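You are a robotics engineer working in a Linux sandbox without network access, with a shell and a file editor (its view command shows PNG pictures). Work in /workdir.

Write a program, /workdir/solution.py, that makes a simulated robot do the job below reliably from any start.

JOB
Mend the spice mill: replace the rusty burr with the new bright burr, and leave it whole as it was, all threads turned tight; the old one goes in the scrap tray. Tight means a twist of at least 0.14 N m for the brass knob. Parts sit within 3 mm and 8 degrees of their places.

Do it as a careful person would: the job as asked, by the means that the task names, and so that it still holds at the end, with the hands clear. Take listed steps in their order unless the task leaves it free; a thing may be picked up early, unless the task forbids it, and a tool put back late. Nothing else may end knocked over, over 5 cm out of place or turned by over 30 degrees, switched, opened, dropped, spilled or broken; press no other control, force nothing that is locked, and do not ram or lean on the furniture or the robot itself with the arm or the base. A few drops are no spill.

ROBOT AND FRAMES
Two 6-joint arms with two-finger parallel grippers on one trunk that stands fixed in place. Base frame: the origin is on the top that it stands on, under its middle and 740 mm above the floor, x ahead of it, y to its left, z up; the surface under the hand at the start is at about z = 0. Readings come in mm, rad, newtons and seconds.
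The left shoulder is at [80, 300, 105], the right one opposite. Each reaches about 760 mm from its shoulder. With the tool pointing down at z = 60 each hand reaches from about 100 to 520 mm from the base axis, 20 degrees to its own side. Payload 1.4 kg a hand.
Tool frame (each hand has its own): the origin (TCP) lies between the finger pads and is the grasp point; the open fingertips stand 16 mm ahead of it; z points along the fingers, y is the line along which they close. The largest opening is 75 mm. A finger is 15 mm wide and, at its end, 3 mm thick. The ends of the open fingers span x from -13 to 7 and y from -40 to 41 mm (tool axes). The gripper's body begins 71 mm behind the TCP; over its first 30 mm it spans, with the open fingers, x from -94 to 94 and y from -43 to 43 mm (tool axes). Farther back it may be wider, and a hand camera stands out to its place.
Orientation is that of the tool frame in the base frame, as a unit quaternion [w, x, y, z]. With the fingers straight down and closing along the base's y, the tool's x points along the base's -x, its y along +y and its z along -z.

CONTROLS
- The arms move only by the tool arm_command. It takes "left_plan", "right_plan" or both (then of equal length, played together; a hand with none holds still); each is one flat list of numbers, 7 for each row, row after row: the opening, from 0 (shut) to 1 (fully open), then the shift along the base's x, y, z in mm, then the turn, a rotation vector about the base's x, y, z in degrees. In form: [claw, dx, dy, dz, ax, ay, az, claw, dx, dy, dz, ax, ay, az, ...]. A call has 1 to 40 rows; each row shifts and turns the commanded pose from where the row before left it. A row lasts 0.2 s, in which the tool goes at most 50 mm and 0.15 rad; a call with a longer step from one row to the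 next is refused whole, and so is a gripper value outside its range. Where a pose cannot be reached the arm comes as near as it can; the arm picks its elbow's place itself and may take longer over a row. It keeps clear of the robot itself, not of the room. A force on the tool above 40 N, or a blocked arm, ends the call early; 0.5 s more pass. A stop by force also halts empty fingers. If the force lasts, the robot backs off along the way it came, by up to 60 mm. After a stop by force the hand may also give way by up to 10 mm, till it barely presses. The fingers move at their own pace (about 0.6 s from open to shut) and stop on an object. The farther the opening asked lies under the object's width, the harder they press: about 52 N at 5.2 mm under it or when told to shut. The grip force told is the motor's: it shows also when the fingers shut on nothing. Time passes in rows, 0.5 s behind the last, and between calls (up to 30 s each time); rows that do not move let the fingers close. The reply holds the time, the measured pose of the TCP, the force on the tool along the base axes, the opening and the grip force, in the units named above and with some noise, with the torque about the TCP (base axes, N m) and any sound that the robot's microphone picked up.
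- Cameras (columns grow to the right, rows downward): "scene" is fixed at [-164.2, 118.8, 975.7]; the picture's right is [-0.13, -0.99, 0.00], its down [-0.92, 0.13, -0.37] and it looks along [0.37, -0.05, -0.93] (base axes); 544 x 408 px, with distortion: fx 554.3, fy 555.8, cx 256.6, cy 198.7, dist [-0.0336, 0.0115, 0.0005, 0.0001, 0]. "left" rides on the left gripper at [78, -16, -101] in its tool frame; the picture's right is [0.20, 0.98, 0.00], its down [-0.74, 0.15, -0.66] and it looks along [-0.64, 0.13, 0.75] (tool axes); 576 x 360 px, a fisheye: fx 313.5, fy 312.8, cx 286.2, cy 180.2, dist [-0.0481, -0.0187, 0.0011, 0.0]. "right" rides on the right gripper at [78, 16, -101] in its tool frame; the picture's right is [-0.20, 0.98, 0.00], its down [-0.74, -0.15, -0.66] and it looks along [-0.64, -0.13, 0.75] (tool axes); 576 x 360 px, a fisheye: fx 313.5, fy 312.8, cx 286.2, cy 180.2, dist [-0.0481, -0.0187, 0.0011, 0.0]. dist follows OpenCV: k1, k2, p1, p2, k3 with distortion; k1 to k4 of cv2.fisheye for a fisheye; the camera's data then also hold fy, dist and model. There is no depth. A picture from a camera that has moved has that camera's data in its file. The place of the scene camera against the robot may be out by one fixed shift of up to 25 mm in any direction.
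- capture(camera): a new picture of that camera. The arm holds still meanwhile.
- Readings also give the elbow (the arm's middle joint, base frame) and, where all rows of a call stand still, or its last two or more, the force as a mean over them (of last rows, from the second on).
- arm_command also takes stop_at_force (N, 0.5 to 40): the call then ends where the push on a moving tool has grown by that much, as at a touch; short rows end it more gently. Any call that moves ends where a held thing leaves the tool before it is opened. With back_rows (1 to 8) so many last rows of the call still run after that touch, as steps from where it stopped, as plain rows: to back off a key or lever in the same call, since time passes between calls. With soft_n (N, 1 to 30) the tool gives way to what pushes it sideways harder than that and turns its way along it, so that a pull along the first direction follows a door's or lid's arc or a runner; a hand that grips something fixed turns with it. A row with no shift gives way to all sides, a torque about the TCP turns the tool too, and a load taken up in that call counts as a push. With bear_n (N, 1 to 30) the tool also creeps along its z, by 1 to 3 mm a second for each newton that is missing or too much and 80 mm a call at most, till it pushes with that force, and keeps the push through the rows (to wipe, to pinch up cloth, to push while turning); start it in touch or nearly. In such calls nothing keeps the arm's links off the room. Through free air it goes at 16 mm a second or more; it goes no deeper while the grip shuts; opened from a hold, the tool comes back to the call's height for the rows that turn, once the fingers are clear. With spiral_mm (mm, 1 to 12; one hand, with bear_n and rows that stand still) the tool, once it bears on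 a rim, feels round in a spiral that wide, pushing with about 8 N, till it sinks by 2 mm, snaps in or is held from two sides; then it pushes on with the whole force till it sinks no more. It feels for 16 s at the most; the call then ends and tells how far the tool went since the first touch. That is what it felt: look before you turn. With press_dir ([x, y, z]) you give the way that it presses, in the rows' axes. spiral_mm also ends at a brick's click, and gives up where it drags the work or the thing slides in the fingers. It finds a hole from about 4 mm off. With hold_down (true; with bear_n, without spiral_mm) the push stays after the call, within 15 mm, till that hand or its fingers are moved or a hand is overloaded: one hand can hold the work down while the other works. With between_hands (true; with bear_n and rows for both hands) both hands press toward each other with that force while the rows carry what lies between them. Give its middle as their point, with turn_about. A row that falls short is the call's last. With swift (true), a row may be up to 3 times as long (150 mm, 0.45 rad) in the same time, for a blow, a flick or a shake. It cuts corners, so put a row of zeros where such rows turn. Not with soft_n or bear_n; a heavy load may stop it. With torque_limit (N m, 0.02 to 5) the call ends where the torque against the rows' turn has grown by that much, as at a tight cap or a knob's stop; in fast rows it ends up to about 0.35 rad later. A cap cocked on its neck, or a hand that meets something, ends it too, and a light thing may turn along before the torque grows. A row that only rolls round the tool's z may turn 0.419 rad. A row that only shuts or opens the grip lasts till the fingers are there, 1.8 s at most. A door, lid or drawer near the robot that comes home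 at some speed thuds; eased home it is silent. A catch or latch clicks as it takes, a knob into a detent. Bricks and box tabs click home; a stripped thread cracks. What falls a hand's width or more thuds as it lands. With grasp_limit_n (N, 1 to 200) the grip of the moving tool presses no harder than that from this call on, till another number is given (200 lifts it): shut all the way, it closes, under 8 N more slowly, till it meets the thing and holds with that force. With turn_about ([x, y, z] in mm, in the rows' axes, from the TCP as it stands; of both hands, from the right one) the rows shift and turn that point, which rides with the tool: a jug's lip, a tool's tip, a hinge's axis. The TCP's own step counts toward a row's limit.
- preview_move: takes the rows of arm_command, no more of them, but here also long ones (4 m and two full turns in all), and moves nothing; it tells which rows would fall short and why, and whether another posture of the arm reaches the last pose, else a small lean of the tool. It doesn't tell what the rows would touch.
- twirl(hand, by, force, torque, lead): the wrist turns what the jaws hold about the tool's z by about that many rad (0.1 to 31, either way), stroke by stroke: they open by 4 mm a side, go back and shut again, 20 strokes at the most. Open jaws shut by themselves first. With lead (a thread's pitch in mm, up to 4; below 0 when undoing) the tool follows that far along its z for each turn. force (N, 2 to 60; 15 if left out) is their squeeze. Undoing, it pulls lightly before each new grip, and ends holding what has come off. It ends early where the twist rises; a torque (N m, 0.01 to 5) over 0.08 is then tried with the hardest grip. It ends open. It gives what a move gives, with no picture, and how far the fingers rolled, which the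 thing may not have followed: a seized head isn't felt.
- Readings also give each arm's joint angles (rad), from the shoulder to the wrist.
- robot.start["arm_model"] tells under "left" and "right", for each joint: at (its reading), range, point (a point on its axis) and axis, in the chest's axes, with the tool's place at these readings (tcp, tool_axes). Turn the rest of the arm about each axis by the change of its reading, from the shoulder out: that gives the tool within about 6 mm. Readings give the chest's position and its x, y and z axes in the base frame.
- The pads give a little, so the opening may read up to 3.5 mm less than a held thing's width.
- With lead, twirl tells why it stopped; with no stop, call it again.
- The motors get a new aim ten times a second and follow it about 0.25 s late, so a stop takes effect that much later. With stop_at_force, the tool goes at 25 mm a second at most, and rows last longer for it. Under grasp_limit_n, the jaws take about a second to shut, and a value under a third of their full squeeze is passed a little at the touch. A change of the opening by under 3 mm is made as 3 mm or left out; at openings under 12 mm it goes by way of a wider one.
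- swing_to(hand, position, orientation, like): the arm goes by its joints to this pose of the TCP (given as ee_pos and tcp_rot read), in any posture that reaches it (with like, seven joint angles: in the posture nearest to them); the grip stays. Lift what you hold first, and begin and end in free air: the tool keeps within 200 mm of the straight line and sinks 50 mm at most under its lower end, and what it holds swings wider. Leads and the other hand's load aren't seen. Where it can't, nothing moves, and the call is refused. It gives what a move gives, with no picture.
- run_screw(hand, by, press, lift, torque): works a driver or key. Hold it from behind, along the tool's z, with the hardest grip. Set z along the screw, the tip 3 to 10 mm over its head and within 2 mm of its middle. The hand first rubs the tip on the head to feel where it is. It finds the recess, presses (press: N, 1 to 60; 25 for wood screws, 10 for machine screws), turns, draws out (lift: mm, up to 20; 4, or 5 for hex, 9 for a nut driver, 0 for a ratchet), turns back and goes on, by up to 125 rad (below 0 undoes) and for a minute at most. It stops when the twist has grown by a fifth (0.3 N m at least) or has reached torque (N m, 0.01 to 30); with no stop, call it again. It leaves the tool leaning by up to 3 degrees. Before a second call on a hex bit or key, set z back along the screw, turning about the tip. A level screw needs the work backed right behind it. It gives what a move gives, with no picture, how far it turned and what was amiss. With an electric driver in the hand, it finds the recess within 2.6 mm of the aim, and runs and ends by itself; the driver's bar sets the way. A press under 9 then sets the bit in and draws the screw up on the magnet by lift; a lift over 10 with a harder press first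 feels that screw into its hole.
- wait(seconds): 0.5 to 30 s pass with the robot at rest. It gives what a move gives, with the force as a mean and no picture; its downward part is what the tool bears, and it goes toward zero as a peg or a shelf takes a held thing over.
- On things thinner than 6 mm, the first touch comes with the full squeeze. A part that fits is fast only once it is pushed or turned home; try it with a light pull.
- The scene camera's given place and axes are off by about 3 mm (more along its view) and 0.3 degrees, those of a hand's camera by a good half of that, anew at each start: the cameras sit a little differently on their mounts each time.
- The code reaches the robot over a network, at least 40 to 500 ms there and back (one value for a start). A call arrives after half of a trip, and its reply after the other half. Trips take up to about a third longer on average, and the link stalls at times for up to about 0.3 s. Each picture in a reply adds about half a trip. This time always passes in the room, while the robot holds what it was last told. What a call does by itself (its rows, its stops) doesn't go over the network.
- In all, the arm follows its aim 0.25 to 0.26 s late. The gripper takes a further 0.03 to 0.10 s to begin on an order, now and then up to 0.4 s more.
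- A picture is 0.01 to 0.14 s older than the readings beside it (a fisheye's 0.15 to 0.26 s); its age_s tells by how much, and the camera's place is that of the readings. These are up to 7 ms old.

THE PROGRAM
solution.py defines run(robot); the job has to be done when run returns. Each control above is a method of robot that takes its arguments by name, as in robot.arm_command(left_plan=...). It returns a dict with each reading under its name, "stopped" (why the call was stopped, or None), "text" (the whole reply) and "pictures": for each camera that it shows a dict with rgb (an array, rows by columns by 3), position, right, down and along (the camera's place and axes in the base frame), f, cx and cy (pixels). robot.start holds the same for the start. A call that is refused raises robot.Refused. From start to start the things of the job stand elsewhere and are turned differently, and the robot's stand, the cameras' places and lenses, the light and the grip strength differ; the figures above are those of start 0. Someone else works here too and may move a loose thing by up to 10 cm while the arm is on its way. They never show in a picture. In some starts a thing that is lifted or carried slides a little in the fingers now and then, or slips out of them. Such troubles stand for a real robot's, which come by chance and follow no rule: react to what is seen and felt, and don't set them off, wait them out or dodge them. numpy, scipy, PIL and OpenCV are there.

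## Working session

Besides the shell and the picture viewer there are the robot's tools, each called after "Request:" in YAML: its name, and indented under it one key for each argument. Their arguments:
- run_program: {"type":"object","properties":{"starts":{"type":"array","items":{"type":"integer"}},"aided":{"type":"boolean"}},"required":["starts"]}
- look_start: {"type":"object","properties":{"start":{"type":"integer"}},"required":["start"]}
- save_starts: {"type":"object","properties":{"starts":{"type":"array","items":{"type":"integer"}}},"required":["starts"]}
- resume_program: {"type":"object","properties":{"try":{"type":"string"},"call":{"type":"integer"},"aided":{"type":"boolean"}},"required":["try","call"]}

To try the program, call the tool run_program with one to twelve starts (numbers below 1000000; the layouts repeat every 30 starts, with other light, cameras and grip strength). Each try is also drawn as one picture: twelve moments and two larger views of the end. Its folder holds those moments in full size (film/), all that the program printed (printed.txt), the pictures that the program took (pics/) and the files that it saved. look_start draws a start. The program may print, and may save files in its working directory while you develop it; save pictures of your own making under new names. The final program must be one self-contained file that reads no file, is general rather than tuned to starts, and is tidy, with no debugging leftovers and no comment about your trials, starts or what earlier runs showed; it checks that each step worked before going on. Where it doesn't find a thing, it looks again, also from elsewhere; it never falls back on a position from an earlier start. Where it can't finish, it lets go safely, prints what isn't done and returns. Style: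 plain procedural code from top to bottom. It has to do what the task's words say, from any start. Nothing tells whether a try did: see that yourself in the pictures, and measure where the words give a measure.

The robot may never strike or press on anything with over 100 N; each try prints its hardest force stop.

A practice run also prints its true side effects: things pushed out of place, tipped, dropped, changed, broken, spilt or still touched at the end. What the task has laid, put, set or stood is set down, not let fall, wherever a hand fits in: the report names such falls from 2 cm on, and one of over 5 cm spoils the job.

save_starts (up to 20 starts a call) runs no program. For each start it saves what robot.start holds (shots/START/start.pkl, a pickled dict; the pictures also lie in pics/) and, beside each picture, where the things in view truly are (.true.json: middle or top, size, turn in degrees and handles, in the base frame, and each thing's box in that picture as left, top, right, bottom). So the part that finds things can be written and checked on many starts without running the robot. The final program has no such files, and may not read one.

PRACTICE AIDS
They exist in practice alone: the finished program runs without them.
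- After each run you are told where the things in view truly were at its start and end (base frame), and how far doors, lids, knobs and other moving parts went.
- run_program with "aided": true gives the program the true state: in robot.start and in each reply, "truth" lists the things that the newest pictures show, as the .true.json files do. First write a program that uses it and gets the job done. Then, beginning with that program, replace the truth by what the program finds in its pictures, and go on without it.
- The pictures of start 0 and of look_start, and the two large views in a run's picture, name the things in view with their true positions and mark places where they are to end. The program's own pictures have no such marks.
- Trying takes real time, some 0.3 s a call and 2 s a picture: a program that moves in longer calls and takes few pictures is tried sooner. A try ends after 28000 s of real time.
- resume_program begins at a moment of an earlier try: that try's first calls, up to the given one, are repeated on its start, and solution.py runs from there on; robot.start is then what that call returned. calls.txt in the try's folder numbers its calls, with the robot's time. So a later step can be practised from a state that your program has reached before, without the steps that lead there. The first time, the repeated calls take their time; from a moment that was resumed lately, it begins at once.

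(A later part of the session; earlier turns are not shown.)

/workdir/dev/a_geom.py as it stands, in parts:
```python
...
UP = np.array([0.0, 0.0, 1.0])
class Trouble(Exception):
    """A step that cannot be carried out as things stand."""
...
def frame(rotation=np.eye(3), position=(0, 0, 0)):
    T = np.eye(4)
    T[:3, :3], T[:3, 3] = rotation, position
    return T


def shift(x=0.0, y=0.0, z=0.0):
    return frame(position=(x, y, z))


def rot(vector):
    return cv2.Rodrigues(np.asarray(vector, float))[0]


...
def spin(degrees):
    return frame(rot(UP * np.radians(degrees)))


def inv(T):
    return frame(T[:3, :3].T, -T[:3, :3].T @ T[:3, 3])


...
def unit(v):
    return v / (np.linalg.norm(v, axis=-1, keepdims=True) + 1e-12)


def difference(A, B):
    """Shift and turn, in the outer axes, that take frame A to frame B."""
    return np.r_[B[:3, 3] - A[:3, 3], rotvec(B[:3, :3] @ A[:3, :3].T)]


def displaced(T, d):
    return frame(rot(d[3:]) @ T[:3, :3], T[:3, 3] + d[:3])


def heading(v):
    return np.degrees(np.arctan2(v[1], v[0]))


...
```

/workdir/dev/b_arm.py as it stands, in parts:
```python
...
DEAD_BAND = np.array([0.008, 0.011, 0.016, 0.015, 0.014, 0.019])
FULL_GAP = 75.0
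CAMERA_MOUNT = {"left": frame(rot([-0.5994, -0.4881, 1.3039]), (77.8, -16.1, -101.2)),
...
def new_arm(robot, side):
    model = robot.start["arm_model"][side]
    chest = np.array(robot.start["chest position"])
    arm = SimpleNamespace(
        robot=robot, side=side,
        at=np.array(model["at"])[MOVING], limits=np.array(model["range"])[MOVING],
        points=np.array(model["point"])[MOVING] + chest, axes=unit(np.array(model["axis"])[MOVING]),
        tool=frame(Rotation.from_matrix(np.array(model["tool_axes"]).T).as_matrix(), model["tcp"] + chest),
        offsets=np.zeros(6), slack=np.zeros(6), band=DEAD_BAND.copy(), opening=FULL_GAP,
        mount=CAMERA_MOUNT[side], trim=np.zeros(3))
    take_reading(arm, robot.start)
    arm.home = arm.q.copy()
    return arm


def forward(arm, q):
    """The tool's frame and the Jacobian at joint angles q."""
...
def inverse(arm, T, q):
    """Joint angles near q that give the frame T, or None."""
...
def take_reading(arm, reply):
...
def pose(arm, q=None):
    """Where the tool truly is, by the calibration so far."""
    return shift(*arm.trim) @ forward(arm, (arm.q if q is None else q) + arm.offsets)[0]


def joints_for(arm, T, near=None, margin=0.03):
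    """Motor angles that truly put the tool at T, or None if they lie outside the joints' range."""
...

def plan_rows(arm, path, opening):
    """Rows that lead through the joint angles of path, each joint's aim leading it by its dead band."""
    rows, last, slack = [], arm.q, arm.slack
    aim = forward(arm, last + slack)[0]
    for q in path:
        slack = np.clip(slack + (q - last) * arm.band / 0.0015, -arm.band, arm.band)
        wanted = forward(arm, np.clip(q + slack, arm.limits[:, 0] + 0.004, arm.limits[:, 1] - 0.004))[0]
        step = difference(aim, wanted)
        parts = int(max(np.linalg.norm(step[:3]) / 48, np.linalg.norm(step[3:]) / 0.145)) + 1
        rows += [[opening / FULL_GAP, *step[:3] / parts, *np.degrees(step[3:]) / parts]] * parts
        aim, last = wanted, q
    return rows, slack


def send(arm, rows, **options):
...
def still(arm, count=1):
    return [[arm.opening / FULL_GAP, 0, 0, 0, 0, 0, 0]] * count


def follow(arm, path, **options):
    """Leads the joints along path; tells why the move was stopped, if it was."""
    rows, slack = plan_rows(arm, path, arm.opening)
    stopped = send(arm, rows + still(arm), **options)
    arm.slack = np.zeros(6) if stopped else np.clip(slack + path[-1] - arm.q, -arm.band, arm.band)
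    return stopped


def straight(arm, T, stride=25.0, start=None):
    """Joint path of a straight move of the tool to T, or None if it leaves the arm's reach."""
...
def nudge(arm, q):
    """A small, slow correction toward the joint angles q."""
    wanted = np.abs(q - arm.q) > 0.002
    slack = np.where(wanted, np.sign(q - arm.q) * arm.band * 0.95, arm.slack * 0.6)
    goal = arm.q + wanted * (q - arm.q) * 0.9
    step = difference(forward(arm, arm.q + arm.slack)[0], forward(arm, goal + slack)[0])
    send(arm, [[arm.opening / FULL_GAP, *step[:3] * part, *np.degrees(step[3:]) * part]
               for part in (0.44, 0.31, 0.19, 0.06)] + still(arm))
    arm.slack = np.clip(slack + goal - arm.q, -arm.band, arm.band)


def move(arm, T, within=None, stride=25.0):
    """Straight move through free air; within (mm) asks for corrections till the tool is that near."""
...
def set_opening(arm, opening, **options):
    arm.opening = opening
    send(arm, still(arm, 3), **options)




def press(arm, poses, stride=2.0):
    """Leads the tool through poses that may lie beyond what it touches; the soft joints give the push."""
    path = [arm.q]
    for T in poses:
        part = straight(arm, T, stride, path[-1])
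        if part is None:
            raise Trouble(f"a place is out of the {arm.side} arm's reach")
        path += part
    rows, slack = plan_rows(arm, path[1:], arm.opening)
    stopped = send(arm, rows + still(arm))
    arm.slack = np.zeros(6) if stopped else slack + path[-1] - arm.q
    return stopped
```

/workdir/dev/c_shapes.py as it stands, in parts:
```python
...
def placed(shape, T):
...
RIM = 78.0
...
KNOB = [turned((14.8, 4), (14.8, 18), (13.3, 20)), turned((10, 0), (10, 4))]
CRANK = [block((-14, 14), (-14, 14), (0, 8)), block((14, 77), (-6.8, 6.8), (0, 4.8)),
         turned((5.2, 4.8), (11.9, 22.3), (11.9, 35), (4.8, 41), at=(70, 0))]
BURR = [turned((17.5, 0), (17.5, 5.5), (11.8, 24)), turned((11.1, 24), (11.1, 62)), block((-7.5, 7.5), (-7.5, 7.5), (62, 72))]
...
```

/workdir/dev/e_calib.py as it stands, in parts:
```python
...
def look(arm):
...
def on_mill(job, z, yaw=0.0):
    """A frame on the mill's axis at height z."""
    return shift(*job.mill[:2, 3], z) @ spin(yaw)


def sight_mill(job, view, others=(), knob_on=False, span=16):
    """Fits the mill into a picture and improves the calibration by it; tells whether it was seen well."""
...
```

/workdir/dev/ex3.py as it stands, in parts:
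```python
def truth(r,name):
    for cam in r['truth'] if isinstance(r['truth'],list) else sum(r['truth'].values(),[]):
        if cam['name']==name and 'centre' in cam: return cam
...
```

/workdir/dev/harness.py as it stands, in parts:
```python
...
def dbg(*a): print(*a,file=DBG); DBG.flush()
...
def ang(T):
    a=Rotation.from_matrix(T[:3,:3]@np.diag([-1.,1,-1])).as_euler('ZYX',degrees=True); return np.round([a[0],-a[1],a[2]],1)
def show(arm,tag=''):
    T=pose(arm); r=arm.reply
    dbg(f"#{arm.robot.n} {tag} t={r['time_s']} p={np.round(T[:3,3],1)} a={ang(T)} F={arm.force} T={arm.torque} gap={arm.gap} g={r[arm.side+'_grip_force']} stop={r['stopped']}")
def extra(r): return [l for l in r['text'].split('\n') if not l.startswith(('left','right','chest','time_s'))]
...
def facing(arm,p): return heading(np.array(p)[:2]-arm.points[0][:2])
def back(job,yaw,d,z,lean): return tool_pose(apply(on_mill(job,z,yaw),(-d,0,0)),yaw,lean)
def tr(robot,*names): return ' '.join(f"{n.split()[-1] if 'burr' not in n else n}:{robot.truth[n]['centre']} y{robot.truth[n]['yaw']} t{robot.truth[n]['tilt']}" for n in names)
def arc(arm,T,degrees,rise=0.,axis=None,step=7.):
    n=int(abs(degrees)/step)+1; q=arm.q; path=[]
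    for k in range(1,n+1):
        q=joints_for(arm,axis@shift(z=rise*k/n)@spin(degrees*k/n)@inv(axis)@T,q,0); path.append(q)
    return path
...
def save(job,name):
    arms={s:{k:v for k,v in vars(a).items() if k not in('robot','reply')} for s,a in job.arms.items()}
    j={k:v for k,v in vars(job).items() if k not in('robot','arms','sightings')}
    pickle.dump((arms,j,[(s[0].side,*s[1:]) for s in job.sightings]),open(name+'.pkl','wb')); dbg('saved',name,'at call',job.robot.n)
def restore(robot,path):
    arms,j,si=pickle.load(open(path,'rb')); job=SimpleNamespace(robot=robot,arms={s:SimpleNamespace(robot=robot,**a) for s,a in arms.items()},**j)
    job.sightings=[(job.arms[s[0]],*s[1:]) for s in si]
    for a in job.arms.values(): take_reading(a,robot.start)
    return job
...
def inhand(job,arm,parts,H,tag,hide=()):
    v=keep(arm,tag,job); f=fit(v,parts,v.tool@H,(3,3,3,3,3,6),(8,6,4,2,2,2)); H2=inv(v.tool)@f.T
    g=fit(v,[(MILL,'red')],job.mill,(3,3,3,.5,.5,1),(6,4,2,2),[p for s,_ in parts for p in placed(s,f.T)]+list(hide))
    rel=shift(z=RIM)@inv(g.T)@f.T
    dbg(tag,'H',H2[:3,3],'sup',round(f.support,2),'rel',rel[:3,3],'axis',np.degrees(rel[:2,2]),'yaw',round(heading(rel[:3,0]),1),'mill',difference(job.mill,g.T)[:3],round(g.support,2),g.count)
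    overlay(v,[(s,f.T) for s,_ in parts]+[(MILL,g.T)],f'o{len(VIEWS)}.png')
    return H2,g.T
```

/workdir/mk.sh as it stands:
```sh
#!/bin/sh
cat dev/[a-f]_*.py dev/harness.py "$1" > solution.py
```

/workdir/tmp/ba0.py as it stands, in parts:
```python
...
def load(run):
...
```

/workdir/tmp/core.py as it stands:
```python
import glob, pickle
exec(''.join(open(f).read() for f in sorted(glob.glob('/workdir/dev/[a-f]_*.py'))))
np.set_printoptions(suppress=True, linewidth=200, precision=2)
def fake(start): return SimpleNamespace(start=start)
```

```bash
cd /workdir && cat > tmp/kp.py <<'E'
exec(open('tmp/core.py').read())
import sys
for run in sys.argv[1:]:
    s,L=pickle.load(open(run+'/log.pkl','rb')); side='left'
    arm=new_arm(fake(s),side); aim=forward(arm,arm.q)[0]; D=[];W=[];JJ=[]; seg=[]; k=0
    for n,kw,r in L:
        if n=='capture': continue
        if side+'_plan' not in kw: continue
        if n!='arm_command' or r['stopped'] or 'bear_n' in kw: break
        for row in np.array(kw[side+'_plan']).reshape(-1,7): aim=displaced(aim,np.r_[row[1:4],np.radians(row[4:])])
        take_reading(arm,r); qa=inverse(arm,aim,arm.q)
        if qa is None: continue
        J=forward(arm,arm.q)[1].copy(); J[:3]/=1000; W.append(np.r_[arm.force,arm.torque]); D.append(qa-arm.q); JJ.append(J)
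    D,W,JJ=map(np.array,(D,W,JJ)); dD=np.diff(D,axis=0); dW=np.diff(W,axis=0); Ji=np.linalg.inv(JJ[1:]).transpose(0,2,1); ok=(np.abs(np.diff(JJ,axis=0)).max((1,2))<.15)
    A=-(Ji*dD[:,None,:])[ok]; b=dW[ok]; print(run,ok.sum())
    for nm,sl in (('F',slice(0,3)),('T',slice(3,6))):
        x=np.linalg.lstsq(A[:,sl].reshape(-1,6),b[:,sl].ravel(),rcond=None)[0]; print(nm,x,'res',np.std(A[:,sl]@x-b[:,sl],0),'of',np.std(b[:,sl],0))
    A3=-(np.linalg.pinv(JJ[1:,:3]).transpose(0,2,1)*dD[:,None,:])[ok]; x=np.linalg.lstsq(A3.reshape(-1,6),b[:,:3].ravel(),rcond=None)[0]; print('pinv3',x,np.std(A3@x-b[:,:3],0))
    T=np.einsum('nij,ni->nj',JJ[1:],dW)[ok]
    for j in range(6): x=np.linalg.lstsq(dD[ok],-T[:,j],rcond=None)[0]; print('  tau',j,x.round(0),round(np.std(dD[ok]@x+T[:,j]),2),round(np.std(T[:,j]),2))
E
python3 tmp/kp.py runs/016_start4 runs/013_start4 runs/012_start4 runs/011_start4 2>&1 | cut -c1-170
```

```text
runs/016_start4 98
F [31.59 25.38 37.42  1.13  5.06  2.68] res [1.09 1.5  2.  ] of [2.27 3.27 3.95]
T [1.19 0.51 1.89 0.46 1.28 3.58] res [0.05 0.05 0.04] of [0.05 0.07 0.07]
pinv3 [ 21.06  41.41 130.29  19.58  -9.41  45.58] [1.22 1.81 1.58]
  tau 0 [32.  2. -7. -0. -3. -1.] 0.24 0.3
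  tau 1 [-14.  25.  51.  -3.   6.   2.] 0.34 1.1
  tau 2 [-26.  -6.  84.   8.  16.   6.] 0.53 1.59
  tau 3 [-15. -26.  38.  10.   9.   3.] 0.33 0.89
  tau 4 [-13.  -0.  -2.   1.   3.  -2.] 0.12 0.16
  tau 5 [ 2. -2.  4.  1.  1.  4.] 0.06 0.15
runs/013_start4 35
F [ 50.86  16.97  31.36   5.8  -20.66  -3.14] res [1.42 1.28 2.  ] of [2.37 2.12 3.02]
T [-2.53 -1.5   0.85  1.99  3.32  3.56] res [0.05 0.04 0.03] of [0.06 0.07 0.07]
pinv3 [ 62.85  35.45 107.22   7.38  16.66  17.39] [1.44 1.2  1.57]
  tau 0 [ 50.   1.  -9.  -6. -10.  -6.] 0.24 0.43
  tau 1 [-25.  25.  43.   9.   4.   2.] 0.41 0.86
  tau 2 [-19.   5.  79.  14.  19.   1.] 0.61 1.22
  tau 3 [  1. -16.  37.   7.  14.  -1.] 0.34 0.63
  tau 4 [-27.  -2.  -1.   2.   9.   1.] 0.13 0.23
  tau 5 [ 6. -1.  3.  0. -1.  4.] 0.06 0.11
runs/012_start4 64
F [23.43 27.15 30.74  1.72  5.76  5.55] res [1.23 1.39 1.75] of [2.27 3.54 3.85]
T [-6.49 -0.53  0.21  2.92  3.46  3.23] res [0.04 0.04 0.04] of [0.07 0.06 0.08]
pinv3 [ 32.15  21.64 140.61   9.21  -8.34  50.23] [1.33 1.53 1.82]
  tau 0 [26. -1. -8. -4. -1.  3.] 0.28 0.35
  tau 1 [-20.  12.  31. -11.  17.   3.] 0.39 0.82
  tau 2 [-39. -13.  71.  -3.  33.   4.] 0.64 1.73
  tau 3 [-22. -22.  45.   8.  19.   2.] 0.4 1.09
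  tau 4 [-14.   0.   3.   2.   4.  -3.] 0.13 0.17
  tau 5 [3. 1. 1. 0. 1. 4.] 0.06 0.11
runs/011_start4 137
F [ 9.24  7.63 20.28 19.   20.67  1.28] res [1.73 1.94 2.42] of [1.89 2.64 3.37]
T [ 0.2  -0.59  0.55  1.9   3.36  0.43] res [0.09 0.07 0.07] of [0.11 0.08 0.08]
pinv3 [17.92 18.19 94.45  9.94 -7.04 26.41] [1.91 1.89 2.48]
  tau 0 [6. 4. 5. 4. 5. 0.] 0.27 0.29
  tau 1 [38.  3. 41. -9. -4.  2.] 0.63 0.94
  tau 2 [ 80. -18.  58. -19. -10.   5.] 0.89 1.38
  tau 3 [ 45. -22.  22. -11.  -6.   4.] 0.5 0.7
  tau 4 [-6. -1. -1. -2.  3. -1.] 0.17 0.18
  tau 5 [ 5. -1. -2. -1. -0.  1.] 0.13 0.14
```

```bash
cd /workdir && cat > dev/ex12.py <<'E'
def main(robot):
    job=restore(robot,'/workdir/runs/013_start4/s5.pkl'); arm=job.arms['left']; H=job.H
    hide=placed(BURR,on_mill(job,42))
    def foot(): T=shift(z=RIM)@inv(job.mill)@pose(arm)@H; return np.r_[T[:3,3],heading(T[:3,0])]
    set_opening(arm,0,grasp_limit_n=200)
    v=look(arm); dbg(sight_mill(job,v,hide+placed(CRANK,v.tool@H)),arm.trim)
    sx=sy=-1; t=9; y=-88
    def go(d,z,t): return on_mill(job,z,y)@shift(sx*d,sy*d)@frame(rot(np.radians([-sy*t,sx*t,0])))@inv(H)
    move(arm,go(2.3,121,t),.8)
    for p in ([go(2.3,111,t)],[go(2.3,111,t),go(-10,110,t)],[go(-10,110,t),go(-8,102,4)],[go(-8,102,4),go(0,98,0)]): press(arm,p); show(arm,f'foot {foot()}')
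    def rows(d): send(arm,[[0,*np.array(d)/4,0,0,0]]*4+still(arm,3)); show(arm,str(d))
    rows((0,0,-8))
    for d in ((1,0,0),(0,1,0),(.7,.7,0),(.7,-.7,0)):
        d=np.array(d)*14
        for s in (1,1,-1,-1,-1,-1,1,1): rows(d*s)
    for s in (-1,-1,-1,1,1,1): rows((0,0,10*s))
E
sh mk.sh dev/ex12.py
```

```text
(no output)
```

Request:
resume_program:
  try: "013_start4"
  call: 266
  aided: true

```text
start 4: the program ran to its end; ended at 585 s after 50 calls; force stops 0; side effects: sm crank is still touched; picture: runs/017_start4/film.png
truly, at the start (base frame, mm): bright burr middle [207.0, 135.0, 36.0], turned -97.0 degrees; mill crank middle [235.0, -5.0, 123.0], turned -90.0 degrees; brass knob middle [235.0, 30.0, 124.0], turned -90.0 degrees; rusty burr middle [235.0, 30.0, 78.0], turned -90.0 degrees; scrap tray top [185.0, -91.0, 4.0], turned -140.0 degrees; mill leaflet middle [562.0, 23.0, 133.0], turned -78.0 degrees; scrap tray middle [185.0, -91.0, 13.0], turned -140.0 degrees
truly, at the end (base frame, mm): bright burr middle [207.0, 135.0, 36.0], turned -97.0 degrees; mill crank middle [236.0, -4.0, 124.0], turned -88.0 degrees; brass knob middle [342.0, 203.0, 10.0], turned -162.0 degrees; rusty burr middle [235.0, 30.0, 78.0], turned -88.0 degrees; scrap tray top [185.0, -91.0, 4.0], turned -140.0 degrees; scrap tray middle [185.0, -91.0, 13.0], turned -140.0 degrees; mill leaflet middle [562.0, 23.0, 133.0], turned -78.0 degrees
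```

```bash
cd /workdir; cut -c1-220 runs/017_start4/dbg.txt | sed 's/ gap=.*stop=None//; s/t=[0-9.]* //' | head -24; python3 tmp/kp.py runs/017_start4
```

```text
True [1.1  0.12 0.08]
#8 foot [ -2.1    0.03 113.89 -88.16] p=[228.3  31.8 129.6] a=[-88.4  11.2   9. ] F=[ 2.5 -4.6  5.3] T=[ 0.1   0.08 -0.08]
#9 foot [  3.41  -1.53 109.84 -88.47] p=[234.3  29.8 125.8] a=[-88.7   9.5   7.5] F=[-4.2  5.1 -3.7] T=[-0.01 -0.06  0.06]
#10 foot [  2.83  -1.5  104.83 -87.85] p=[234.9  28.6 121.1] a=[-88.    5.    3.2] F=[-4.1  5.5 -3.4] T=[-0.01 -0.05  0.06]
#11 foot [  1.24   0.15 103.88 -87.9 ] p=[234.1  29.6 120.3] a=[-88.    2.8   0.8] F=[-2.7  2.8 -1.5] T=[-0.02 -0.12  0.09]
#12 (0, 0, -8) p=[234.6  28.5 119.9] a=[-88.    3.1   0.8] F=[-0.8  0.6  4.9] T=[-0.03 -0.05  0.04]
#13 [14  0  0] p=[236.9  29.7 119.9] a=[-88.    3.5  -1.4] F=[-5.9  2.9  3.4] T=[-0.01 -0.08  0.11]
#14 [14  0  0] p=[237.8  29.7 120.2] a=[-87.8   3.   -4. ] F=[-8.4  2.2  2.4] T=[ 0.02 -0.13  0.05]
#15 [-14   0   0] p=[236.7  29.1 120.7] a=[-87.9   3.   -4. ] F=[ 1.5 -5.1  8.7] T=[ 0.05  0.08 -0.03]
#16 [-14   0   0] p=[234.   28.4 120.4] a=[-88.7   3.4  -1.1] F=[ 1.8 -4.5  8.9] T=[ 0.03  0.04 -0.08]
#17 [-14   0   0] p=[231.2  27.9 120.3] a=[-88.9   3.5   1.2] F=[ 4.4 -3.2  8.6] T=[ 0.01  0.18 -0.06]
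#18 [-14   0   0] p=[229.9  27.9 121.6] a=[-88.9   3.1   3.7] F=[ 7.6 -3.1  7.6] T=[ 0.03  0.16 -0.07]
#19 [14  0  0] p=[231.7  29.1 120.9] a=[-88.8   3.1   3.6] F=[0.  1.3 3.6] T=[ 0.03 -0.05  0.02]
#20 [14  0  0] p=[234.3  29.4 119.8] a=[-88.2   3.5   1.1] F=[-2.3  2.9  2.7] T=[-0.02 -0.04  0.06]
#21 [ 0 14  0] p=[234.6  30.5 120.4] a=[-88.3   4.9   0.6] F=[ 1.2 -7.3  8.8] T=[0.15 0.02 0.09]
#22 [ 0 14  0] p=[234.8  32.5 120.5] a=[-88.6   7.8   0.8] F=[ 0.3 -9.   9. ] T=[0.15 0.01 0.14]
#23 [  0 -14   0] p=[234.7  31.6 120.4] a=[-88.6   6.7   0.2] F=[-2.2  2.   3.1] T=[-0.03  0.    0.  ]
#24 [  0 -14   0] p=[234.   28.6 120.1] a=[-88.8   4.5  -0.5] F=[-1.7  3.8  3.1] T=[-0.03  0.03 -0.08]
#25 [  0 -14   0] p=[233.8  26.4 120.3] a=[-88.6   1.7  -0.6] F=[-1.8  5.5  3. ] T=[-0.12  0.02 -0.07]
#26 [  0 -14   0] p=[233.5  25.  121. ] a=[-88.5  -1.4  -0.9] F=[-0.3  9.   1.7] T=[-0.16  0.05 -0.07]
#27 [ 0 14  0] p=[233.6  26.4 120.8] a=[-88.4  -0.4  -0.4] F=[ 2.6 -2.4  9.1] T=[0.02 0.05 0.  ]
#28 [ 0 14  0] p=[234.6  28.4 120.4] a=[-88.1   2.    0.3] F=[ 1.3 -6.1  7.9] T=[0.03 0.03 0.06]
#29 [9.8 9.8 0. ] p=[236.5  30.1 120.2] a=[-88.2   3.9  -1.1] F=[-1.6 -7.2  9.3] T=[ 0.1  -0.04  0.08]
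#30 [9.8 9.8 0. ] p=[237.3  31.3 120.4] a=[-88.1   5.9  -3. ] F=[-2.8 -9.1 10.2] T=[ 0.17 -0.05  0.09]
runs/017_start4 47
F [ 54.2   25.57  35.82   4.67 -59.44   3.83] res [0.9  1.36 1.62] of [3.15 4.85 4.13]
T [ 7.51 -0.52  2.91  0.14  0.86  3.96] res [0.05 0.05 0.04] of [0.08 0.09 0.07]
pinv3 [ 76.58  23.73 142.08  16.39  14.84 -67.82] [0.98 1.36 1.47]
  tau 0 [53.  5. -4. -1. -7. -3.] 0.22 0.71
  tau 1 [ 0. 29. 54. -5.  0. -6.] 0.34 1.1
  tau 2 [-13.  -4.  85.   2.   2.  -1.] 0.47 2.05
  tau 3 [-12. -28.  36.   6.   1.   4.] 0.26 1.17
  tau 4 [-19.  -1.  -2.   1.   4.  -2.] 0.1 0.32
  tau 5 [ 3. -2.  4. -0. -0.  5.] 0.05 0.18
```

```bash
cd /workdir && python3 - <<'E'
s=open('dev/b_arm.py').read()
s=s[:s.index('\n\ndef press(arm')]
s=s.replace('FULL_GAP = 75.0','STIFFNESS = np.array([80.0, 80.0, 80.0, 10.0, 10.0, 7.0])\nFULL_GAP = 75.0')
s=s.replace('''def plan_rows(arm, path, opening):
    """Rows that lead through the joint angles of path, each joint's aim leading it by its dead band."""
    rows, last, slack = [], arm.q, arm.slack
    aim = forward(arm, last + slack)[0]
    for q in path:
        slack = np.clip(slack + (q - last) * arm.band / 0.0015, -arm.band, arm.band)
        wanted = forward(arm, np.clip(q + slack, arm.limits[:, 0] + 0.004, arm.limits[:, 1] - 0.004))[0]
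''','''def plan_rows(arm, path, opening, leads=None):
    """Rows that lead through the joint angles of path, each joint's aim leading it by its dead band."""
    rows, last, slack = [], arm.q, arm.slack
    aim = forward(arm, last + slack + arm.lead)[0]
    for k, q in enumerate(path):
        slack = np.clip(slack + (q - last) * arm.band / 0.0015, -arm.band, arm.band)
        lead = 0 if leads is None else leads[k]
        wanted = forward(arm, np.clip(q + slack + lead, arm.limits[:, 0] + 0.004, arm.limits[:, 1] - 0.004))[0]
''')
s=s.replace("slack=np.zeros(6), band","slack=np.zeros(6), lead=np.zeros(6), band")
s=s.replace('''    arm.slack = np.zeros(6) if stopped else np.clip(slack + path[-1] - arm.q, -arm.band, arm.band)
''','''    arm.slack = np.zeros(6) if stopped else np.clip(slack + path[-1] - arm.q, -arm.band, arm.band)
    arm.lead = np.zeros(6)
''')
s=s.replace('''    step = difference(forward(arm, arm.q + arm.slack)[0], forward(arm, goal + slack)[0])
''','''    step = difference(forward(arm, arm.q + arm.slack + arm.lead)[0], forward(arm, goal + slack)[0])
    arm.lead = np.zeros(6)
''')
s+='''

def push(arm, stages, shake=0.0):
    """Leads the tool through stages, (pose, force, rows), while it bears on what it touches with that force.

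    shake is the share of the dead band by which the aims tremble, so that the joints do not stick.
    """
    path, leads, before, last = [arm.q], [], pose(arm), arm.lead
    for T, force, count in stages:
        for part in np.arange(1, count + 1) / count:
            q = joints_for(arm, displaced(before, difference(before, T) * part), path[-1], 0.0)
            if q is None:
                raise Trouble(f"a place is out of the {arm.side} arm's reach")
            lead = forward(arm, q)[1][:3].T @ force / 1000 / STIFFNESS
            path.append(q)
            leads.append(last + (lead - last) * part)
        before, last = T, lead
    for k in range(len(leads) - 1):
        leads[k] = leads[k] + shake * arm.band * (-1) ** k
    rows, slack = plan_rows(arm, path[1:], arm.opening, leads)
    stopped = send(arm, rows + still(arm))
    arm.slack, arm.lead = (np.zeros(6), np.zeros(6)) if stopped else (slack, last + path[-1] - arm.q)
    return stopped
'''
open('dev/b_arm.py','w').write(s)
h=open('dev/harness.py').read()
h=h.replace("    for a in job.arms.values(): take_reading(a,robot.start)","    for a in job.arms.values(): take_reading(a,robot.start); a.lead=getattr(a,'lead',np.zeros(6))")
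open('dev/harness.py','w').write(h)
E
cat > dev/ex13.py <<'E'
def main(robot):
    job=restore(robot,'/workdir/runs/013_start4/s5.pkl'); arm=job.arms['left']; H=job.H
    C=[(CRANK[:2],'black'),(CRANK[2:],None)]; hide=placed(BURR,on_mill(job,42))
    def foot(): T=shift(z=RIM)@inv(job.mill)@pose(arm)@H; return np.r_[T[:3,3],heading(T[:3,0])]
    set_opening(arm,0,grasp_limit_n=200)
    v=look(arm); dbg(sight_mill(job,v,hide+placed(CRANK,v.tool@H)),arm.trim)
    rng=np.random.default_rng(2); sx=sy=-1
    for k in range(20):
        mode='abcd'[k%4]
        e=rng.uniform(-.8,.8,2); a=rng.uniform(-1,1)*2.5; y=robot.truth['rusty burr']['yaw']+a; t=8 if mode in 'ab' else 0; d=2.3 if t else 0
        def go(d,z,t): return on_mill(job,z,y)@shift(sx*d+e[0],sy*d+e[1])@frame(rot(np.radians([-sy*t,sx*t,0])))@inv(H)
        u=spin(y)[:3,:3]@unit(np.array([-sx,-sy,0]))
        move(arm,go(d,122,t),1); o=foot()
        if mode in 'ab':
            S=[(go(d,113.5,t),-3*UP,4),(go(d,113.5,t),-4*UP,2),(go(-1.2,112,t),5*u-4*UP,8),(go(-1,107,4),3*u-5*UP,6),(go(0,104,0),-6*UP,6)]
            push(arm,S,.7*(mode=='b'))
        if mode=='c':
            push(arm,[(go(0,114,0),-2*UP,4)]); show(arm,f'foot {foot()}')
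            if foot()[2]>110: take_reading(arm,robot.arm_command(left_plan=[0,0,0,0,0,0,0]*3,bear_n=4,spiral_mm=12)); dbg(extra(arm.reply))
        if mode=='d':
            S=[(go(0,114,0),-2*UP,4)]+[(go(0,113,0),-3*UP+(1+j/6)*np.array([np.cos(j*.9),np.sin(j*.9),0]),1) for j in range(28)]+[(go(0,104,0),-5*UP,5)]
            push(arm,S,.8)
        f=foot(); dbg(mode,e,round(a,1),'from',o,'to',f,'IN' if f[2]<106 else '',arm.force)
        follow(arm,straight(arm,shift(z=12)@pose(arm),4)); follow(arm,straight(arm,shift(z=128-foot()[2])@pose(arm),4))
        H,_=inhand(job,arm,C,H,'up',hide); look(arm) if 0 else 0
        dbg('     ',tr(robot,'rusty burr','mill crank'))
E
sh mk.sh dev/ex13.py
```

```text
(no output)
```

Request:
resume_program:
  try: "013_start4"
  call: 266
  aided: true

```text
start 4: the program ran to its end; ended at 921 s after 209 calls; force stops 1, the hardest at 41 N; side effects: sm crank is still touched; picture: runs/018_start4/film.png
truly, at the start (base frame, mm): bright burr middle [207.0, 135.0, 36.0], turned -97.0 degrees; mill crank middle [235.0, -5.0, 123.0], turned -90.0 degrees; brass knob middle [235.0, 30.0, 124.0], turned -90.0 degrees; rusty burr middle [235.0, 30.0, 78.0], turned -90.0 degrees; scrap tray top [185.0, -91.0, 4.0], turned -140.0 degrees; mill leaflet middle [562.0, 23.0, 133.0], turned -78.0 degrees; scrap tray middle [185.0, -91.0, 13.0], turned -140.0 degrees
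truly, at the end (base frame, mm): bright burr middle [207.0, 135.0, 36.0], turned -97.0 degrees; mill crank middle [233.0, 1.0, 147.0], turned -88.0 degrees; brass knob middle [342.0, 203.0, 10.0], turned -162.0 degrees; rusty burr middle [235.0, 31.0, 78.0], turned -88.0 degrees; scrap tray top [185.0, -91.0, 4.0], turned -140.0 degrees; scrap tray middle [185.0, -91.0, 13.0], turned -140.0 degrees; mill leaflet middle [562.0, 23.0, 133.0], turned -78.0 degrees
```

```bash
cd /workdir; cut -c1-200 runs/018_start4/dbg.txt | sed 's/ gap=.*stop=None//; s/t=[0-9.]* //; s/ mill .*//; s/crank:.*//' | grep -v '^#'
```

```text
True [1.1  0.12 0.08]
a [-0.38 -0.32] 1.6 from [ -1.96   1.37 121.67 -86.38] to [  1.44  -1.01 103.75 -86.19] IN [-2.5  4.3 -0.2]
up H [-1.56  0.24 17.24] sup 0.9 rel [ -2.47   1.65 127.72] axis [-0.16 -0.25] yaw -85.7
      rusty burr:[235.0, 30.0, 78.0] y-86.0 t0 
b [-0.65  0.16] 1.1 from [ -1.83   1.36 122.08 -84.72] to [  1.74  -0.87 103.05 -84.64] IN [-2.3  2.7 -0.1]
up H [-1.84  0.37 17.57] sup 0.87 rel [ -2.49   3.68 130.45] axis [-0.87 -0.21] yaw -84.3
      rusty burr:[235.0, 30.0, 78.0] y-85.0 t0 
['the left tool went since the first touch: [-1.5, -2.8, -0.7]']
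c [-0.5  -0.71] -1.1 from [ -0.51   0.83 120.71 -85.39] to [ -3.59  -3.54 112.08 -85.39]  [ 4.1 -2.4 10.5]
up H [-1.86  0.39 17.46] sup 0.81 rel [ -3.26  -5.44 121.89] axis [-1.9  -0.02] yaw -84.4
      rusty burr:[235.0, 30.0, 78.0] y-85.0 t0 
d [0.25 0.1 ] -1.7 from [ -1.59   0.52 120.85 -86.22] to [  6.14  -5.45 112.5  -86.24]  [ 2.3 -4.7 10. ]
up H [-1.7   0.32 17.11] sup 0.87 rel [  4.11  -4.18 129.98] axis [-1.46  2.14] yaw -85.6
      rusty burr:[235.0, 29.0, 78.0] y-87.0 t0 
a [-0.11  0.27] -0.4 from [ -1.42   1.22 121.4  -87.32] to [  1.52  -1.74 102.85 -87.08] IN [-2.8  3.8 -0.2]
up H [-1.61  0.33 17.04] sup 0.9 rel [ -3.02   2.17 127.59] axis [-0.41  0.15] yaw -86.7
      rusty burr:[235.0, 30.0, 78.0] y-87.0 t0 
b [0.21 0.75] 0.9 from [ -1.91   1.1  122.18 -85.93] to [  1.17  -0.85 103.06 -86.04] IN [-2.3  4.1 -1.7]
up H [-1.85  0.37 17.21] sup 0.88 rel [ -3.39   3.78 129.59] axis [-0.57 -0.17] yaw -85.8
      rusty burr:[235.0, 30.0, 78.0] y-86.0 t0 
['the left tool went since the first touch: [-1.4, -1.2, -0.4]']
c [-0.17 -0.5 ] -0.8 from [ -0.42   0.15 121.05 -86.25] to [ -4.01  -1.55 112.62 -85.3 ]  [ 3.4 -3.3  9.3]
up H [-1.5   0.31 16.64] sup 0.89 rel [-13.75   8.28 126.6 ] axis [-0.23 -1.15] yaw -85.1
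      rusty burr:[235.0, 30.0, 78.0] y-86.0 t0 
d [0.02 0.63] 1.4 from [  0.59   0.18 120.94 -83.84] to [  1.78  -2.71 104.05 -85.46] IN [ 0.8 -2.6  7.7]
up H [-1.54  0.43 16.39] sup 0.79 rel [  0.99  -2.42 125.93] axis [-0.1  -4.08] yaw -85.1
      rusty burr:[235.0, 30.0, 78.0] y-86.0 t0 
a [-0.29  0.68] -0.1 from [ -1.32   1.37 122.44 -86.07] to [  1.43  -0.99 102.29 -85.92] IN [-2.4  2.3  0.9]
up H [-1.07  0.39 15.85] sup 0.78 rel [ -6.71   7.89 128.43] axis [-0.55 -1.96] yaw -85.6
      rusty burr:[235.0, 30.0, 78.0] y-86.0 t0 
b [ 0.31 -0.63] -2.0 from [ -1.91   1.01 123.14 -87.81] to [  2.2   -2.19 102.44 -88.02] IN [-1.4  3.8  1.8]
up H [-1.18  0.35 15.96] sup 0.75 rel [ -1.14   0.11 128.13] axis [-0.21  0.02] yaw -88.0
      rusty burr:[235.0, 30.0, 78.0] y-88.0 t0 
['the left tool went since the first touch: [-1.0, -4.1, -0.7]']
c [-0.48  0.62] 0.9 from [  1.28   0.4  121.15 -86.31] to [ -2.93  -4.33 112.42 -87.7 ]  [2.2 1.2 7.5]
up H [-1.15  0.35 15.79] sup 0.72 rel [ -3.6   -5.53 119.12] axis [-0.84 -1.43] yaw -87.4
      rusty burr:[235.0, 30.0, 78.0] y-89.0 t0 
d [0.56 0.23] -0.5 from [ -1.     0.41 122.08 -88.51] to [  0.63  -1.85 102.77 -90.01] IN [ 1.6 -2.8  6.4]
up H [-1.09  0.36 15.73] sup 0.78 rel [ -2.62   2.65 131.04] axis [-0.44 -0.11] yaw -89.6
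      rusty burr:[235.0, 31.0, 78.0] y-90.0 t0 
a [0.03 0.15] 1.8 from [ -1.14   1.89 122.63 -87.72] to [  1.97  -2.11 102.66 -87.92] IN [-1.3  3.4  0.7]
up H [-0.97  0.33 15.56] sup 0.79 rel [ -1.27   0.81 129.08] axis [-0.07 -0.68] yaw -87.5
      rusty burr:[235.0, 30.0, 78.0] y-88.0 t0 
b [-0.1   0.63] 0.6 from [ -1.05   1.6  121.96 -87.32] to [  1.1   -1.46 102.73 -87.27] IN [-3.   3.3 -0.7]
up H [-0.75  0.33 15.24] sup 0.78 rel [ -2.62   1.09 128.97] axis [-0.41 -0.24] yaw -87.3
      rusty burr:[235.0, 30.0, 78.0] y-88.0 t0 
['the left tool went since the first touch: [-0.9, -2.3, -0.4]']
c [ 0.53 -0.  ] 1.0 from [ -0.65   0.35 121.98 -86.29] to [ -3.5   -3.38 112.85 -86.15]  [ 4.2 -2.4  9.6]
up H [-0.74  0.41 15.1 ] sup 0.78 rel [-11.61  -0.37 129.02] axis [-1.87 -1.6 ] yaw -85.7
      rusty burr:[235.0, 30.0, 78.0] y-88.0 t0 
d [-0.26  0.04] -1.4 from [ -8.16  -0.24 123.55 -88.96] to [-11.21  -0.62 128.58 -89.06]  [-1.5 -0.4  4.2]
up H [-0.22  0.37 14.4 ] sup 0.73 rel [-14.27   0.92 131.89] axis [2.13 0.64] yaw -88.8
      rusty burr:[235.0, 30.0, 78.0] y-88.0 t0 
a [-0.64 -0.74] 1.0 from [ -1.71   0.74 119.31 -87.1 ] to [  1.11   0.09 102.42 -87.25] IN [-3.1  1.6  2.8]
up H [-1.21  0.41 14.91] sup 0.89 rel [ -7.43   7.69 128.9 ] axis [ 2.2  -1.35] yaw -87.9
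      rusty burr:[235.0, 30.0, 78.0] y-88.0 t0 
b [-0.07  0.64] 1.7 from [ -2.55   3.73 123.87 -86.06] to [  6.44  -6.89 111.21 -85.78]  [-2.7  3.9  8.1]
up H [-0.43  0.22 13.4 ] sup 0.79 rel [  8.2  -10.81 129.59] axis [-1.15  0.48] yaw -85.7
      rusty burr:[235.0, 30.0, 78.0] y-88.0 t0 
['the left tool went since the first touch: [-0.9, -1.3, -0.4]', 'stops so far: 1, the hardest at 41 N']
c [-0.18  0.76] 0.5 from [ -1.     1.89 120.41 -87.01] to [ -3.41  -1.02 113.5  -85.79]  [ 3.7 -3.3  8.4]
up H [-0.67  0.29 13.64] sup 0.82 rel [ -4.09   1.5  124.36] axis [-1.94 -0.02] yaw -85.3
      rusty burr:[235.0, 30.0, 78.0] y-88.0 t0 
d [ 0.43 -0.15] -1.5 from [  1.86  -4.09 121.03 -88.94] to [ -0.01  -2.11 103.12 -88.44] IN [ 2.2 -3.1  5.7]
up H [-0.59  0.35 13.5 ] sup 0.83 rel [ -2.73   2.59 126.15] axis [-0.2  -0.54] yaw -88.1
      rusty burr:[235.0, 31.0, 78.0] y-88.0 t0 
```

```bash
cd /workdir; python3 - <<'E'
import pickle,numpy as np
s,L=pickle.load(open('/workdir/runs/018_start4/log.pkl','rb'))
for i,(n,kw,r) in enumerate(L):
    if r['stopped']:
        for j in range(i-8,i+2):
            n,kw,r=L[j]
            if n=='arm_command': print(j+1,len(kw['left_plan'])//7,np.array(kw['left_plan']).reshape(-1,7).sum(0)[1:].round(1),r['left_ee_pos'],r['left_ft_force'],r['stopped'])
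E
```

```text
148 2 [  6.8   2.4 -14.3  -1.3   3.3  -3.2] [223.5, 26.4, 146.1] [-1.7, -1.6, 8.4] None
149 2 [12.6  2.6 -6.1  0.4 -1.8 -0.3] [224.7, 27.4, 145.9] [-3.5, -1.8, 11.7] None
150 2 [10.6  1.  -6.   0.8 -2.3  0.1] [225.3, 27.9, 145.6] [-4.8, -4.0, 15.0] None
151 2 [10.   0.5 -5.7  0.9 -2.   0.4] [225.8, 28.0, 145.2] [-7.9, -1.2, 15.3] None
152 2 [ 9.5  0.4 -5.3  0.9 -2.   0.4] [226.3, 28.1, 145.0] [-9.7, -2.7, 20.3] None
153 2 [ 9.   0.3 -5.1  0.8 -1.9  0.2] [226.7, 28.3, 144.8] [-10.9, -3.0, 22.8] None
154 2 [ 8.6  0.1 -4.9  0.9 -1.7  0.2] [227.3, 28.4, 143.8] [-14.1, -1.6, 24.8] None
155 2 [ 8.  -0.  -3.9  0.7 -1.7  0.2] [227.7, 27.9, 141.2] [-15.7, -3.0, 28.1] None
156 40 [  5.2   2.5 -25.4   0.6  -1.2   3.6] [224.5, 28.1, 146.2] [-1.5, -0.4, 4.2] stopped in row 7 (left hand): the force on the tool passed its limit at 41 N (the readings are from after the stop); the commanded pose is now the measured one
157 5 [ 0.  -0.  12.7  0.5  0.3  0. ] [223.7, 29.9, 149.8] [-3.5, 4.7, -3.7] None
```

```bash
cd /workdir && cat > dev/ex14.py <<'E'
def main(robot):
    job=restore(robot,'/workdir/runs/011_start4/s1.pkl'); arm=job.arms['left']; az=facing(arm,job.mill[:3,3])
    assert arm.gap>20
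    K=[(KNOB,'brass')]; hide=placed(BURR,on_mill(job,42))+placed(CRANK,on_mill(job,104,-90))
    H=inv(back(job,0,0,19,0))@on_mill(job,0)
    def foot(): T=shift(z=RIM)@inv(job.mill)@pose(arm)@H; return np.r_[T[:3,3],ang(pose(arm))[0]]
    move(arm,back(job,az+90,0,152,0),1)
    v=look(arm); dbg(sight_mill(job,v,hide+placed(KNOB,v.tool@H)),arm.trim)
    H,_=inhand(job,arm,K,H,'knob',hide); H=frame(np.diag([-1.,1,-1]),H[:3,3])
    def go(z,y,e=(0,0)): return shift(*e)@on_mill(job,z,y)@inv(H)
    def turn(z0,z1,y0,y1,F,e=(0,0)):
        n=int(abs(y1-y0)/7.5)+1
        return [(go(z0+(z1-z0)*k/n,y0+(y1-y0)*k/n,e),F*UP,1) for k in range(1,n+1)]
    for e in ((0,0),(1.5,0),(0,-2.5),(-3.5,0),(0,0)):
        move(arm,go(128,az+90,e),.8); dbg('--- try',e,foot(),tr(robot,'brass knob'))
        push(arm,[(go(123.5,az+90,e),-3*UP,5),(go(123.5,az+90,e),-3*UP,2)]); show(arm,f'touch {foot()}'); z=foot()[2]
        push(arm,turn(z,z-.6,az+90,az-90,-3,e)); show(arm,f'turned {foot()}'); look(arm); dbg(tr(robot,'brass knob'))
        z=foot()[2]; push(arm,[(go(z+2,az-90,e),2*UP,5)]); show(arm,f'pull {foot()}')
        if e==(0,0) and robot.n>30: break
        push(arm,turn(z,z+1,az-90,az+100,2,e)); show(arm,f'back {foot()}'); push(arm,[(go(130,az+95,e),0*UP,5)]); show(arm,f'up {foot()}')
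        H2,_=inhand(job,arm,K,H,'knob',hide)
        if foot()[2]<126: break
    push(arm,[(go(z,az-90),-1*UP,3)]); set_opening(arm,42); look(arm); dbg(tr(robot,'brass knob')); save(job,'s7')
    H=inv(back(job,0,0,19,0))@on_mill(job,0)
    for s in range(14):
        z=robot.truth['brass knob']['centre'][2]-10
        follow(arm,arc(arm,go(z,az-90),180,0,on_mill(job,0))); move(arm,go(z,az+90),1.5); set_opening(arm,0,grasp_limit_n=10); show(arm,'grip')
        st=follow(arm,arc(arm,go(z,az+90),-180,-.6,on_mill(job,0)),torque_limit=.15); show(arm,f'stroke {foot()}'); dbg(extra(arm.reply)); look(arm); dbg(tr(robot,'brass knob','mill crank'))
        if st: break
        set_opening(arm,42)
    save(job,'s8'); set_opening(arm,42); z=114; move(arm,shift(z=0)@pose(arm)); y=foot()[3]
    follow(arm,arc(arm,go(z,y),az+60-y,0,on_mill(job,0))); move(arm,go(z,az+60),1.5); set_opening(arm,0,grasp_limit_n=200); show(arm,'grip')
    for k in range(30):
        send(arm,[[0,0,0,0,0,0,-1.5]]*2+still(arm,3)); show(arm,f'tight {3*k+3} j7 {np.degrees(arm.q[5]):.1f}'); dbg(extra(arm.reply))
        if k%3==2: look(arm); dbg(tr(robot,'brass knob','mill crank'))
E
sh mk.sh dev/ex14.py
```

```text
(no output)
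```

Request:
resume_program:
  try: "011_start4"
  call: 148
  aided: true

```text
start 4: the program ran to its end; ended at 469 s after 65 calls; force stops 1, the hardest at 41 N; side effects: sm crank is still touched; picture: runs/019_start4/film.png
truly, at the start (base frame, mm): bright burr middle [207.0, 135.0, 36.0], turned -97.0 degrees; mill crank middle [235.0, -5.0, 123.0], turned -90.0 degrees; brass knob middle [235.0, 30.0, 124.0], turned -90.0 degrees; rusty burr middle [235.0, 30.0, 78.0], turned -90.0 degrees; scrap tray top [185.0, -91.0, 4.0], turned -140.0 degrees; mill leaflet middle [562.0, 23.0, 133.0], turned -78.0 degrees; scrap tray middle [185.0, -91.0, 13.0], turned -140.0 degrees
truly, at the end (base frame, mm): bright burr middle [207.0, 135.0, 36.0], turned -97.0 degrees; mill crank middle [257.0, 59.0, 122.0], turned 51.0 degrees; brass knob middle [245.0, 53.0, 69.0], turned -34.0 degrees; rusty burr middle [235.0, 30.0, 78.0], turned 51.0 degrees; scrap tray top [185.0, -91.0, 4.0], turned -140.0 degrees; scrap tray middle [185.0, -91.0, 13.0], turned -140.0 degrees; mill leaflet middle [562.0, 23.0, 133.0], turned -78.0 degrees
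Traceback (most recent call last):
  File "solution.py", line 612, in run
    try: main(tap)
         ~~~~^^^^^
  File "solution.py", line 681, in main
    follow(arm,arc(arm,go(z,az-90),180,0,on_mill(job,0))); move(arm,go(z,az+90),1.5); set_opening(arm,0,grasp_limit_n=10); show(arm,'grip')
                                                           ~~~~^^^^^^^^^^^^^^^^^^^^^
  File "solution.py", line 234, in move
    raise Trouble(f"the {arm.side} arm was stopped on its way")
<run_path>.Trouble: the left arm was stopped on its way
```

```bash
cd /workdir; cut -c1-250 runs/019_start4/dbg.txt | sed 's/ stop=None//; s/t=[0-9.]* p=[^]]*] //; s/ mill .*//' | grep -v '^\[\]'
```

```text
True [0.02 0.27 0.08]
knob H [-3.11  0.81 22.29] sup 0.93 rel [  2.8    3.69 129.39] axis [3.2  0.89] yaw 31.0
--- try (0, 0) [ -0.64   0.75 127.89  32.4 ] knob:[235.0, 30.0, 141.0] y-113.0 t1
#9 touch [  0.57   1.73 122.09  32.1 ] a=[32.1  0.6  0.3] F=[ 1.1 -0.8  1.3] T=[0.03 0.08 0.04] gap=29.4 g=28.3
#10 turned [  -3.64   -2.7   119.76 -146.8 ] a=[-146.8    0.6   -2.5] F=[ 1.1 -2.3  2.4] T=[-0.38 -0.42  0.08] gap=29.4 g=28.0
knob:[235.0, 30.0, 132.0] y73.0 t0
#12 pull [  -1.13   -1.22  120.12 -146.9 ] a=[-146.9    0.2   -2.5] F=[-1.4 -0.4 -5.3] T=[-0.34 -0.29  0.06] gap=29.4 g=27.4
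#13 back [  0.16  -3.61 126.22  42.3 ] a=[42.3 -0.1 -1.1] F=[ 3.4 -4.3  2.2] T=[ 0.02  0.03 -0.06] gap=29.1 g=25.8
#14 up [ -0.57  -0.33 136.29  37.5 ] a=[37.5  0.3 -1.1] F=[-3.7  4.  -4.5] T=[-0.06  0.03  0.02] gap=29.1 g=25.9
knob H [-2.3   0.88 22.87] sup 0.89 rel [ -1.32  -0.77 135.75] axis [0.84 1.1 ] yaw 38.6
--- try (1.5, 0) [  1.79   0.71 127.29  32.3 ] knob:[235.0, 28.0, 140.0] y-107.0 t2
#19 touch [  2.33   2.34 120.    32.3 ] a=[32.3  0.5  0.7] F=[ 0.5 -2.6  0.6] T=[ 0.02  0.06 -0.06] gap=29.1 g=25.9
#20 turned [  -2.52   -3.11  119.52 -147.2 ] a=[-147.2    0.8   -0.2] F=[-0.8 -3.2  6.3] T=[-0.17 -0.31  0.08] gap=28.6 g=27.9
knob:[235.0, 30.0, 131.0] y77.0 t0
#22 pull [  -1.6    -1.34  120.3  -147.7 ] a=[-147.7    0.5   -0.4] F=[-2.4 -2.3 -2.3] T=[-0.24 -0.3   0.04] gap=28.6 g=27.8
#23 back [  2.41   2.68 119.75  42.1 ] a=[42.1  0.   0.9] F=[ 2.8 -3.4  2.2] T=[-0.04  0.   -0.07] gap=28.6 g=27.6
#24 up [  1.26   1.32 129.25  37.  ] a=[37.   0.1  0.2] F=[-3.2  3.8 -4.3] T=[-0.06 -0.01  0.06] gap=28.6 g=27.2
knob H [-2.01  0.99 23.17] sup 0.86 rel [  2.33   1.65 128.76] axis [ 1.55 -0.53] yaw 37.7
--- try (0, -2.5) [ -0.74  -2.34 126.78  32.2 ] knob:[232.0, 26.0, 139.0] y-103.0 t0
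#34 touch [ -0.8   -0.83 123.29  32.3 ] a=[32.3  0.   0.5] F=[ 2.8 -3.8  5. ] T=[0.07 0.06 0.01] gap=28.6 g=27.4
#35 turned [  -5.43    1.06  123.51 -147.2 ] a=[-147.2    0.3   -1.9] F=[ 2.8 -3.1  5.7] T=[-0.08  0.05  0.1 ] gap=28.6 g=27.8
knob:[234.0, 36.0, 136.0] y78.0 t5
#37 pull [  -0.63    1.44  124.45 -148.2 ] a=[-148.2   -0.6   -1.4] F=[-0.4 -0.7 -1.4] T=[0.02 0.05 0.04] gap=28.6 g=27.5
#38 back [ -3.02  -7.2  125.26  41.9 ] a=[41.9 -0.9 -0.3] F=[ 2.4 -5.   2.1] T=[ 0.08  0.01 -0.05] gap=28.6 g=27.6
#39 up [ -2.8   -2.28 131.54  36.5 ] a=[36.5 -0.1 -0. ] F=[-5.2  3.9 -4.6] T=[-0.1  -0.01  0.07] gap=28.6 g=27.3
knob H [-0.74  0.83 21.71] sup 0.89 rel [ -4.64  -4.79 132.42] axis [ 0.72 -0.53] yaw 37.7
--- try (-3.5, 0) [ -4.1    0.56 127.99  32.1 ] knob:[227.0, 27.0, 142.0] y-103.0 t4
#43 touch [ -4.25   1.61 121.62  32.2 ] a=[32.2  0.1  0.6] F=[-0.3  0.4  6.9] T=[ 0.05  0.   -0.06] gap=28.6 g=27.3
#44 turned [  -7.51    4.75  123.37 -147.1 ] a=[-147.1   -0.2   -1.6] F=[ 2.7 -0.3  7. ] T=[-0.07 -0.01  0.09] gap=28.6 g=27.6
knob:[233.0, 40.0, 136.0] y78.0 t4
#46 pull [  -3.6    -0.56  127.81 -147.8 ] a=[-147.8   -0.4   -0.2] F=[ 0.7  1.4 -2.2] T=[0.04 0.02 0.06] gap=28.6 g=27.8
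#47 back [ -6.45  -6.06 125.47  41.9 ] a=[41.9 -0.9 -0.2] F=[ 3.  -3.8  2.1] T=[ 0.06  0.03 -0.04] gap=28.6 g=27.6
#48 up [ -7.38  -1.07 130.86  37.  ] a=[37.  -0.2  0. ] F=[-3.5  3.3 -3.6] T=[-0.08  0.    0.05] gap=28.6 g=27.2
knob H [-0.73  0.91 21.59] sup 0.9 rel [ -9.43  -3.25 132.15] axis [ 0.79 -0.87] yaw 37.0
--- try (0, 0) [ -0.04   0.44 127.79  32.2 ] knob:[232.0, 28.0, 142.0] y-103.0 t4
#53 touch [  0.63   0.63 121.79  32.2 ] a=[32.2  0.1  0.3] F=[0.3 0.4 1.2] T=[ 0.03  0.07 -0.01] gap=28.6 g=27.4
#54 turned [  -1.2     2.27  122.72 -146.7 ] a=[-146.7    0.3   -0.9] F=[ 1.6 -2.1  7.5] T=[-0.1   0.08  0.05] gap=28.6 g=28.0
knob:[238.0, 37.0, 136.0] y79.0 t4
#56 pull [   2.08    0.74  124.55 -147.9 ] a=[-147.9   -0.7   -0.2] F=[-0.4  1.8 -3.2] T=[0.   0.07 0.  ] gap=28.6 g=27.1
knob:[242.0, 54.0, 69.0] y-7.0 t123
saved s7 at call 59
Traceback (most recent call last):
  File "solution.py", line 612, in run
    try: main(tap)
         ~~~~^^^^^
  File "solution.py", line 681, in main
    follow(arm,arc(arm,go(z,az-90),180,0,on_mill(job,0))); move(arm,go(z,az+90),1.5); set_opening(arm,0,grasp_limit_n=10); show(arm,'grip')
                                                           ~~~~^^^^^^^^^^^^^^^^^^^^^
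  File "solution.py", line 234, in move
    raise Trouble(f"the {arm.side} arm was stopped on its way")
<run_path>.Trouble: the left arm was stopped on its way
```

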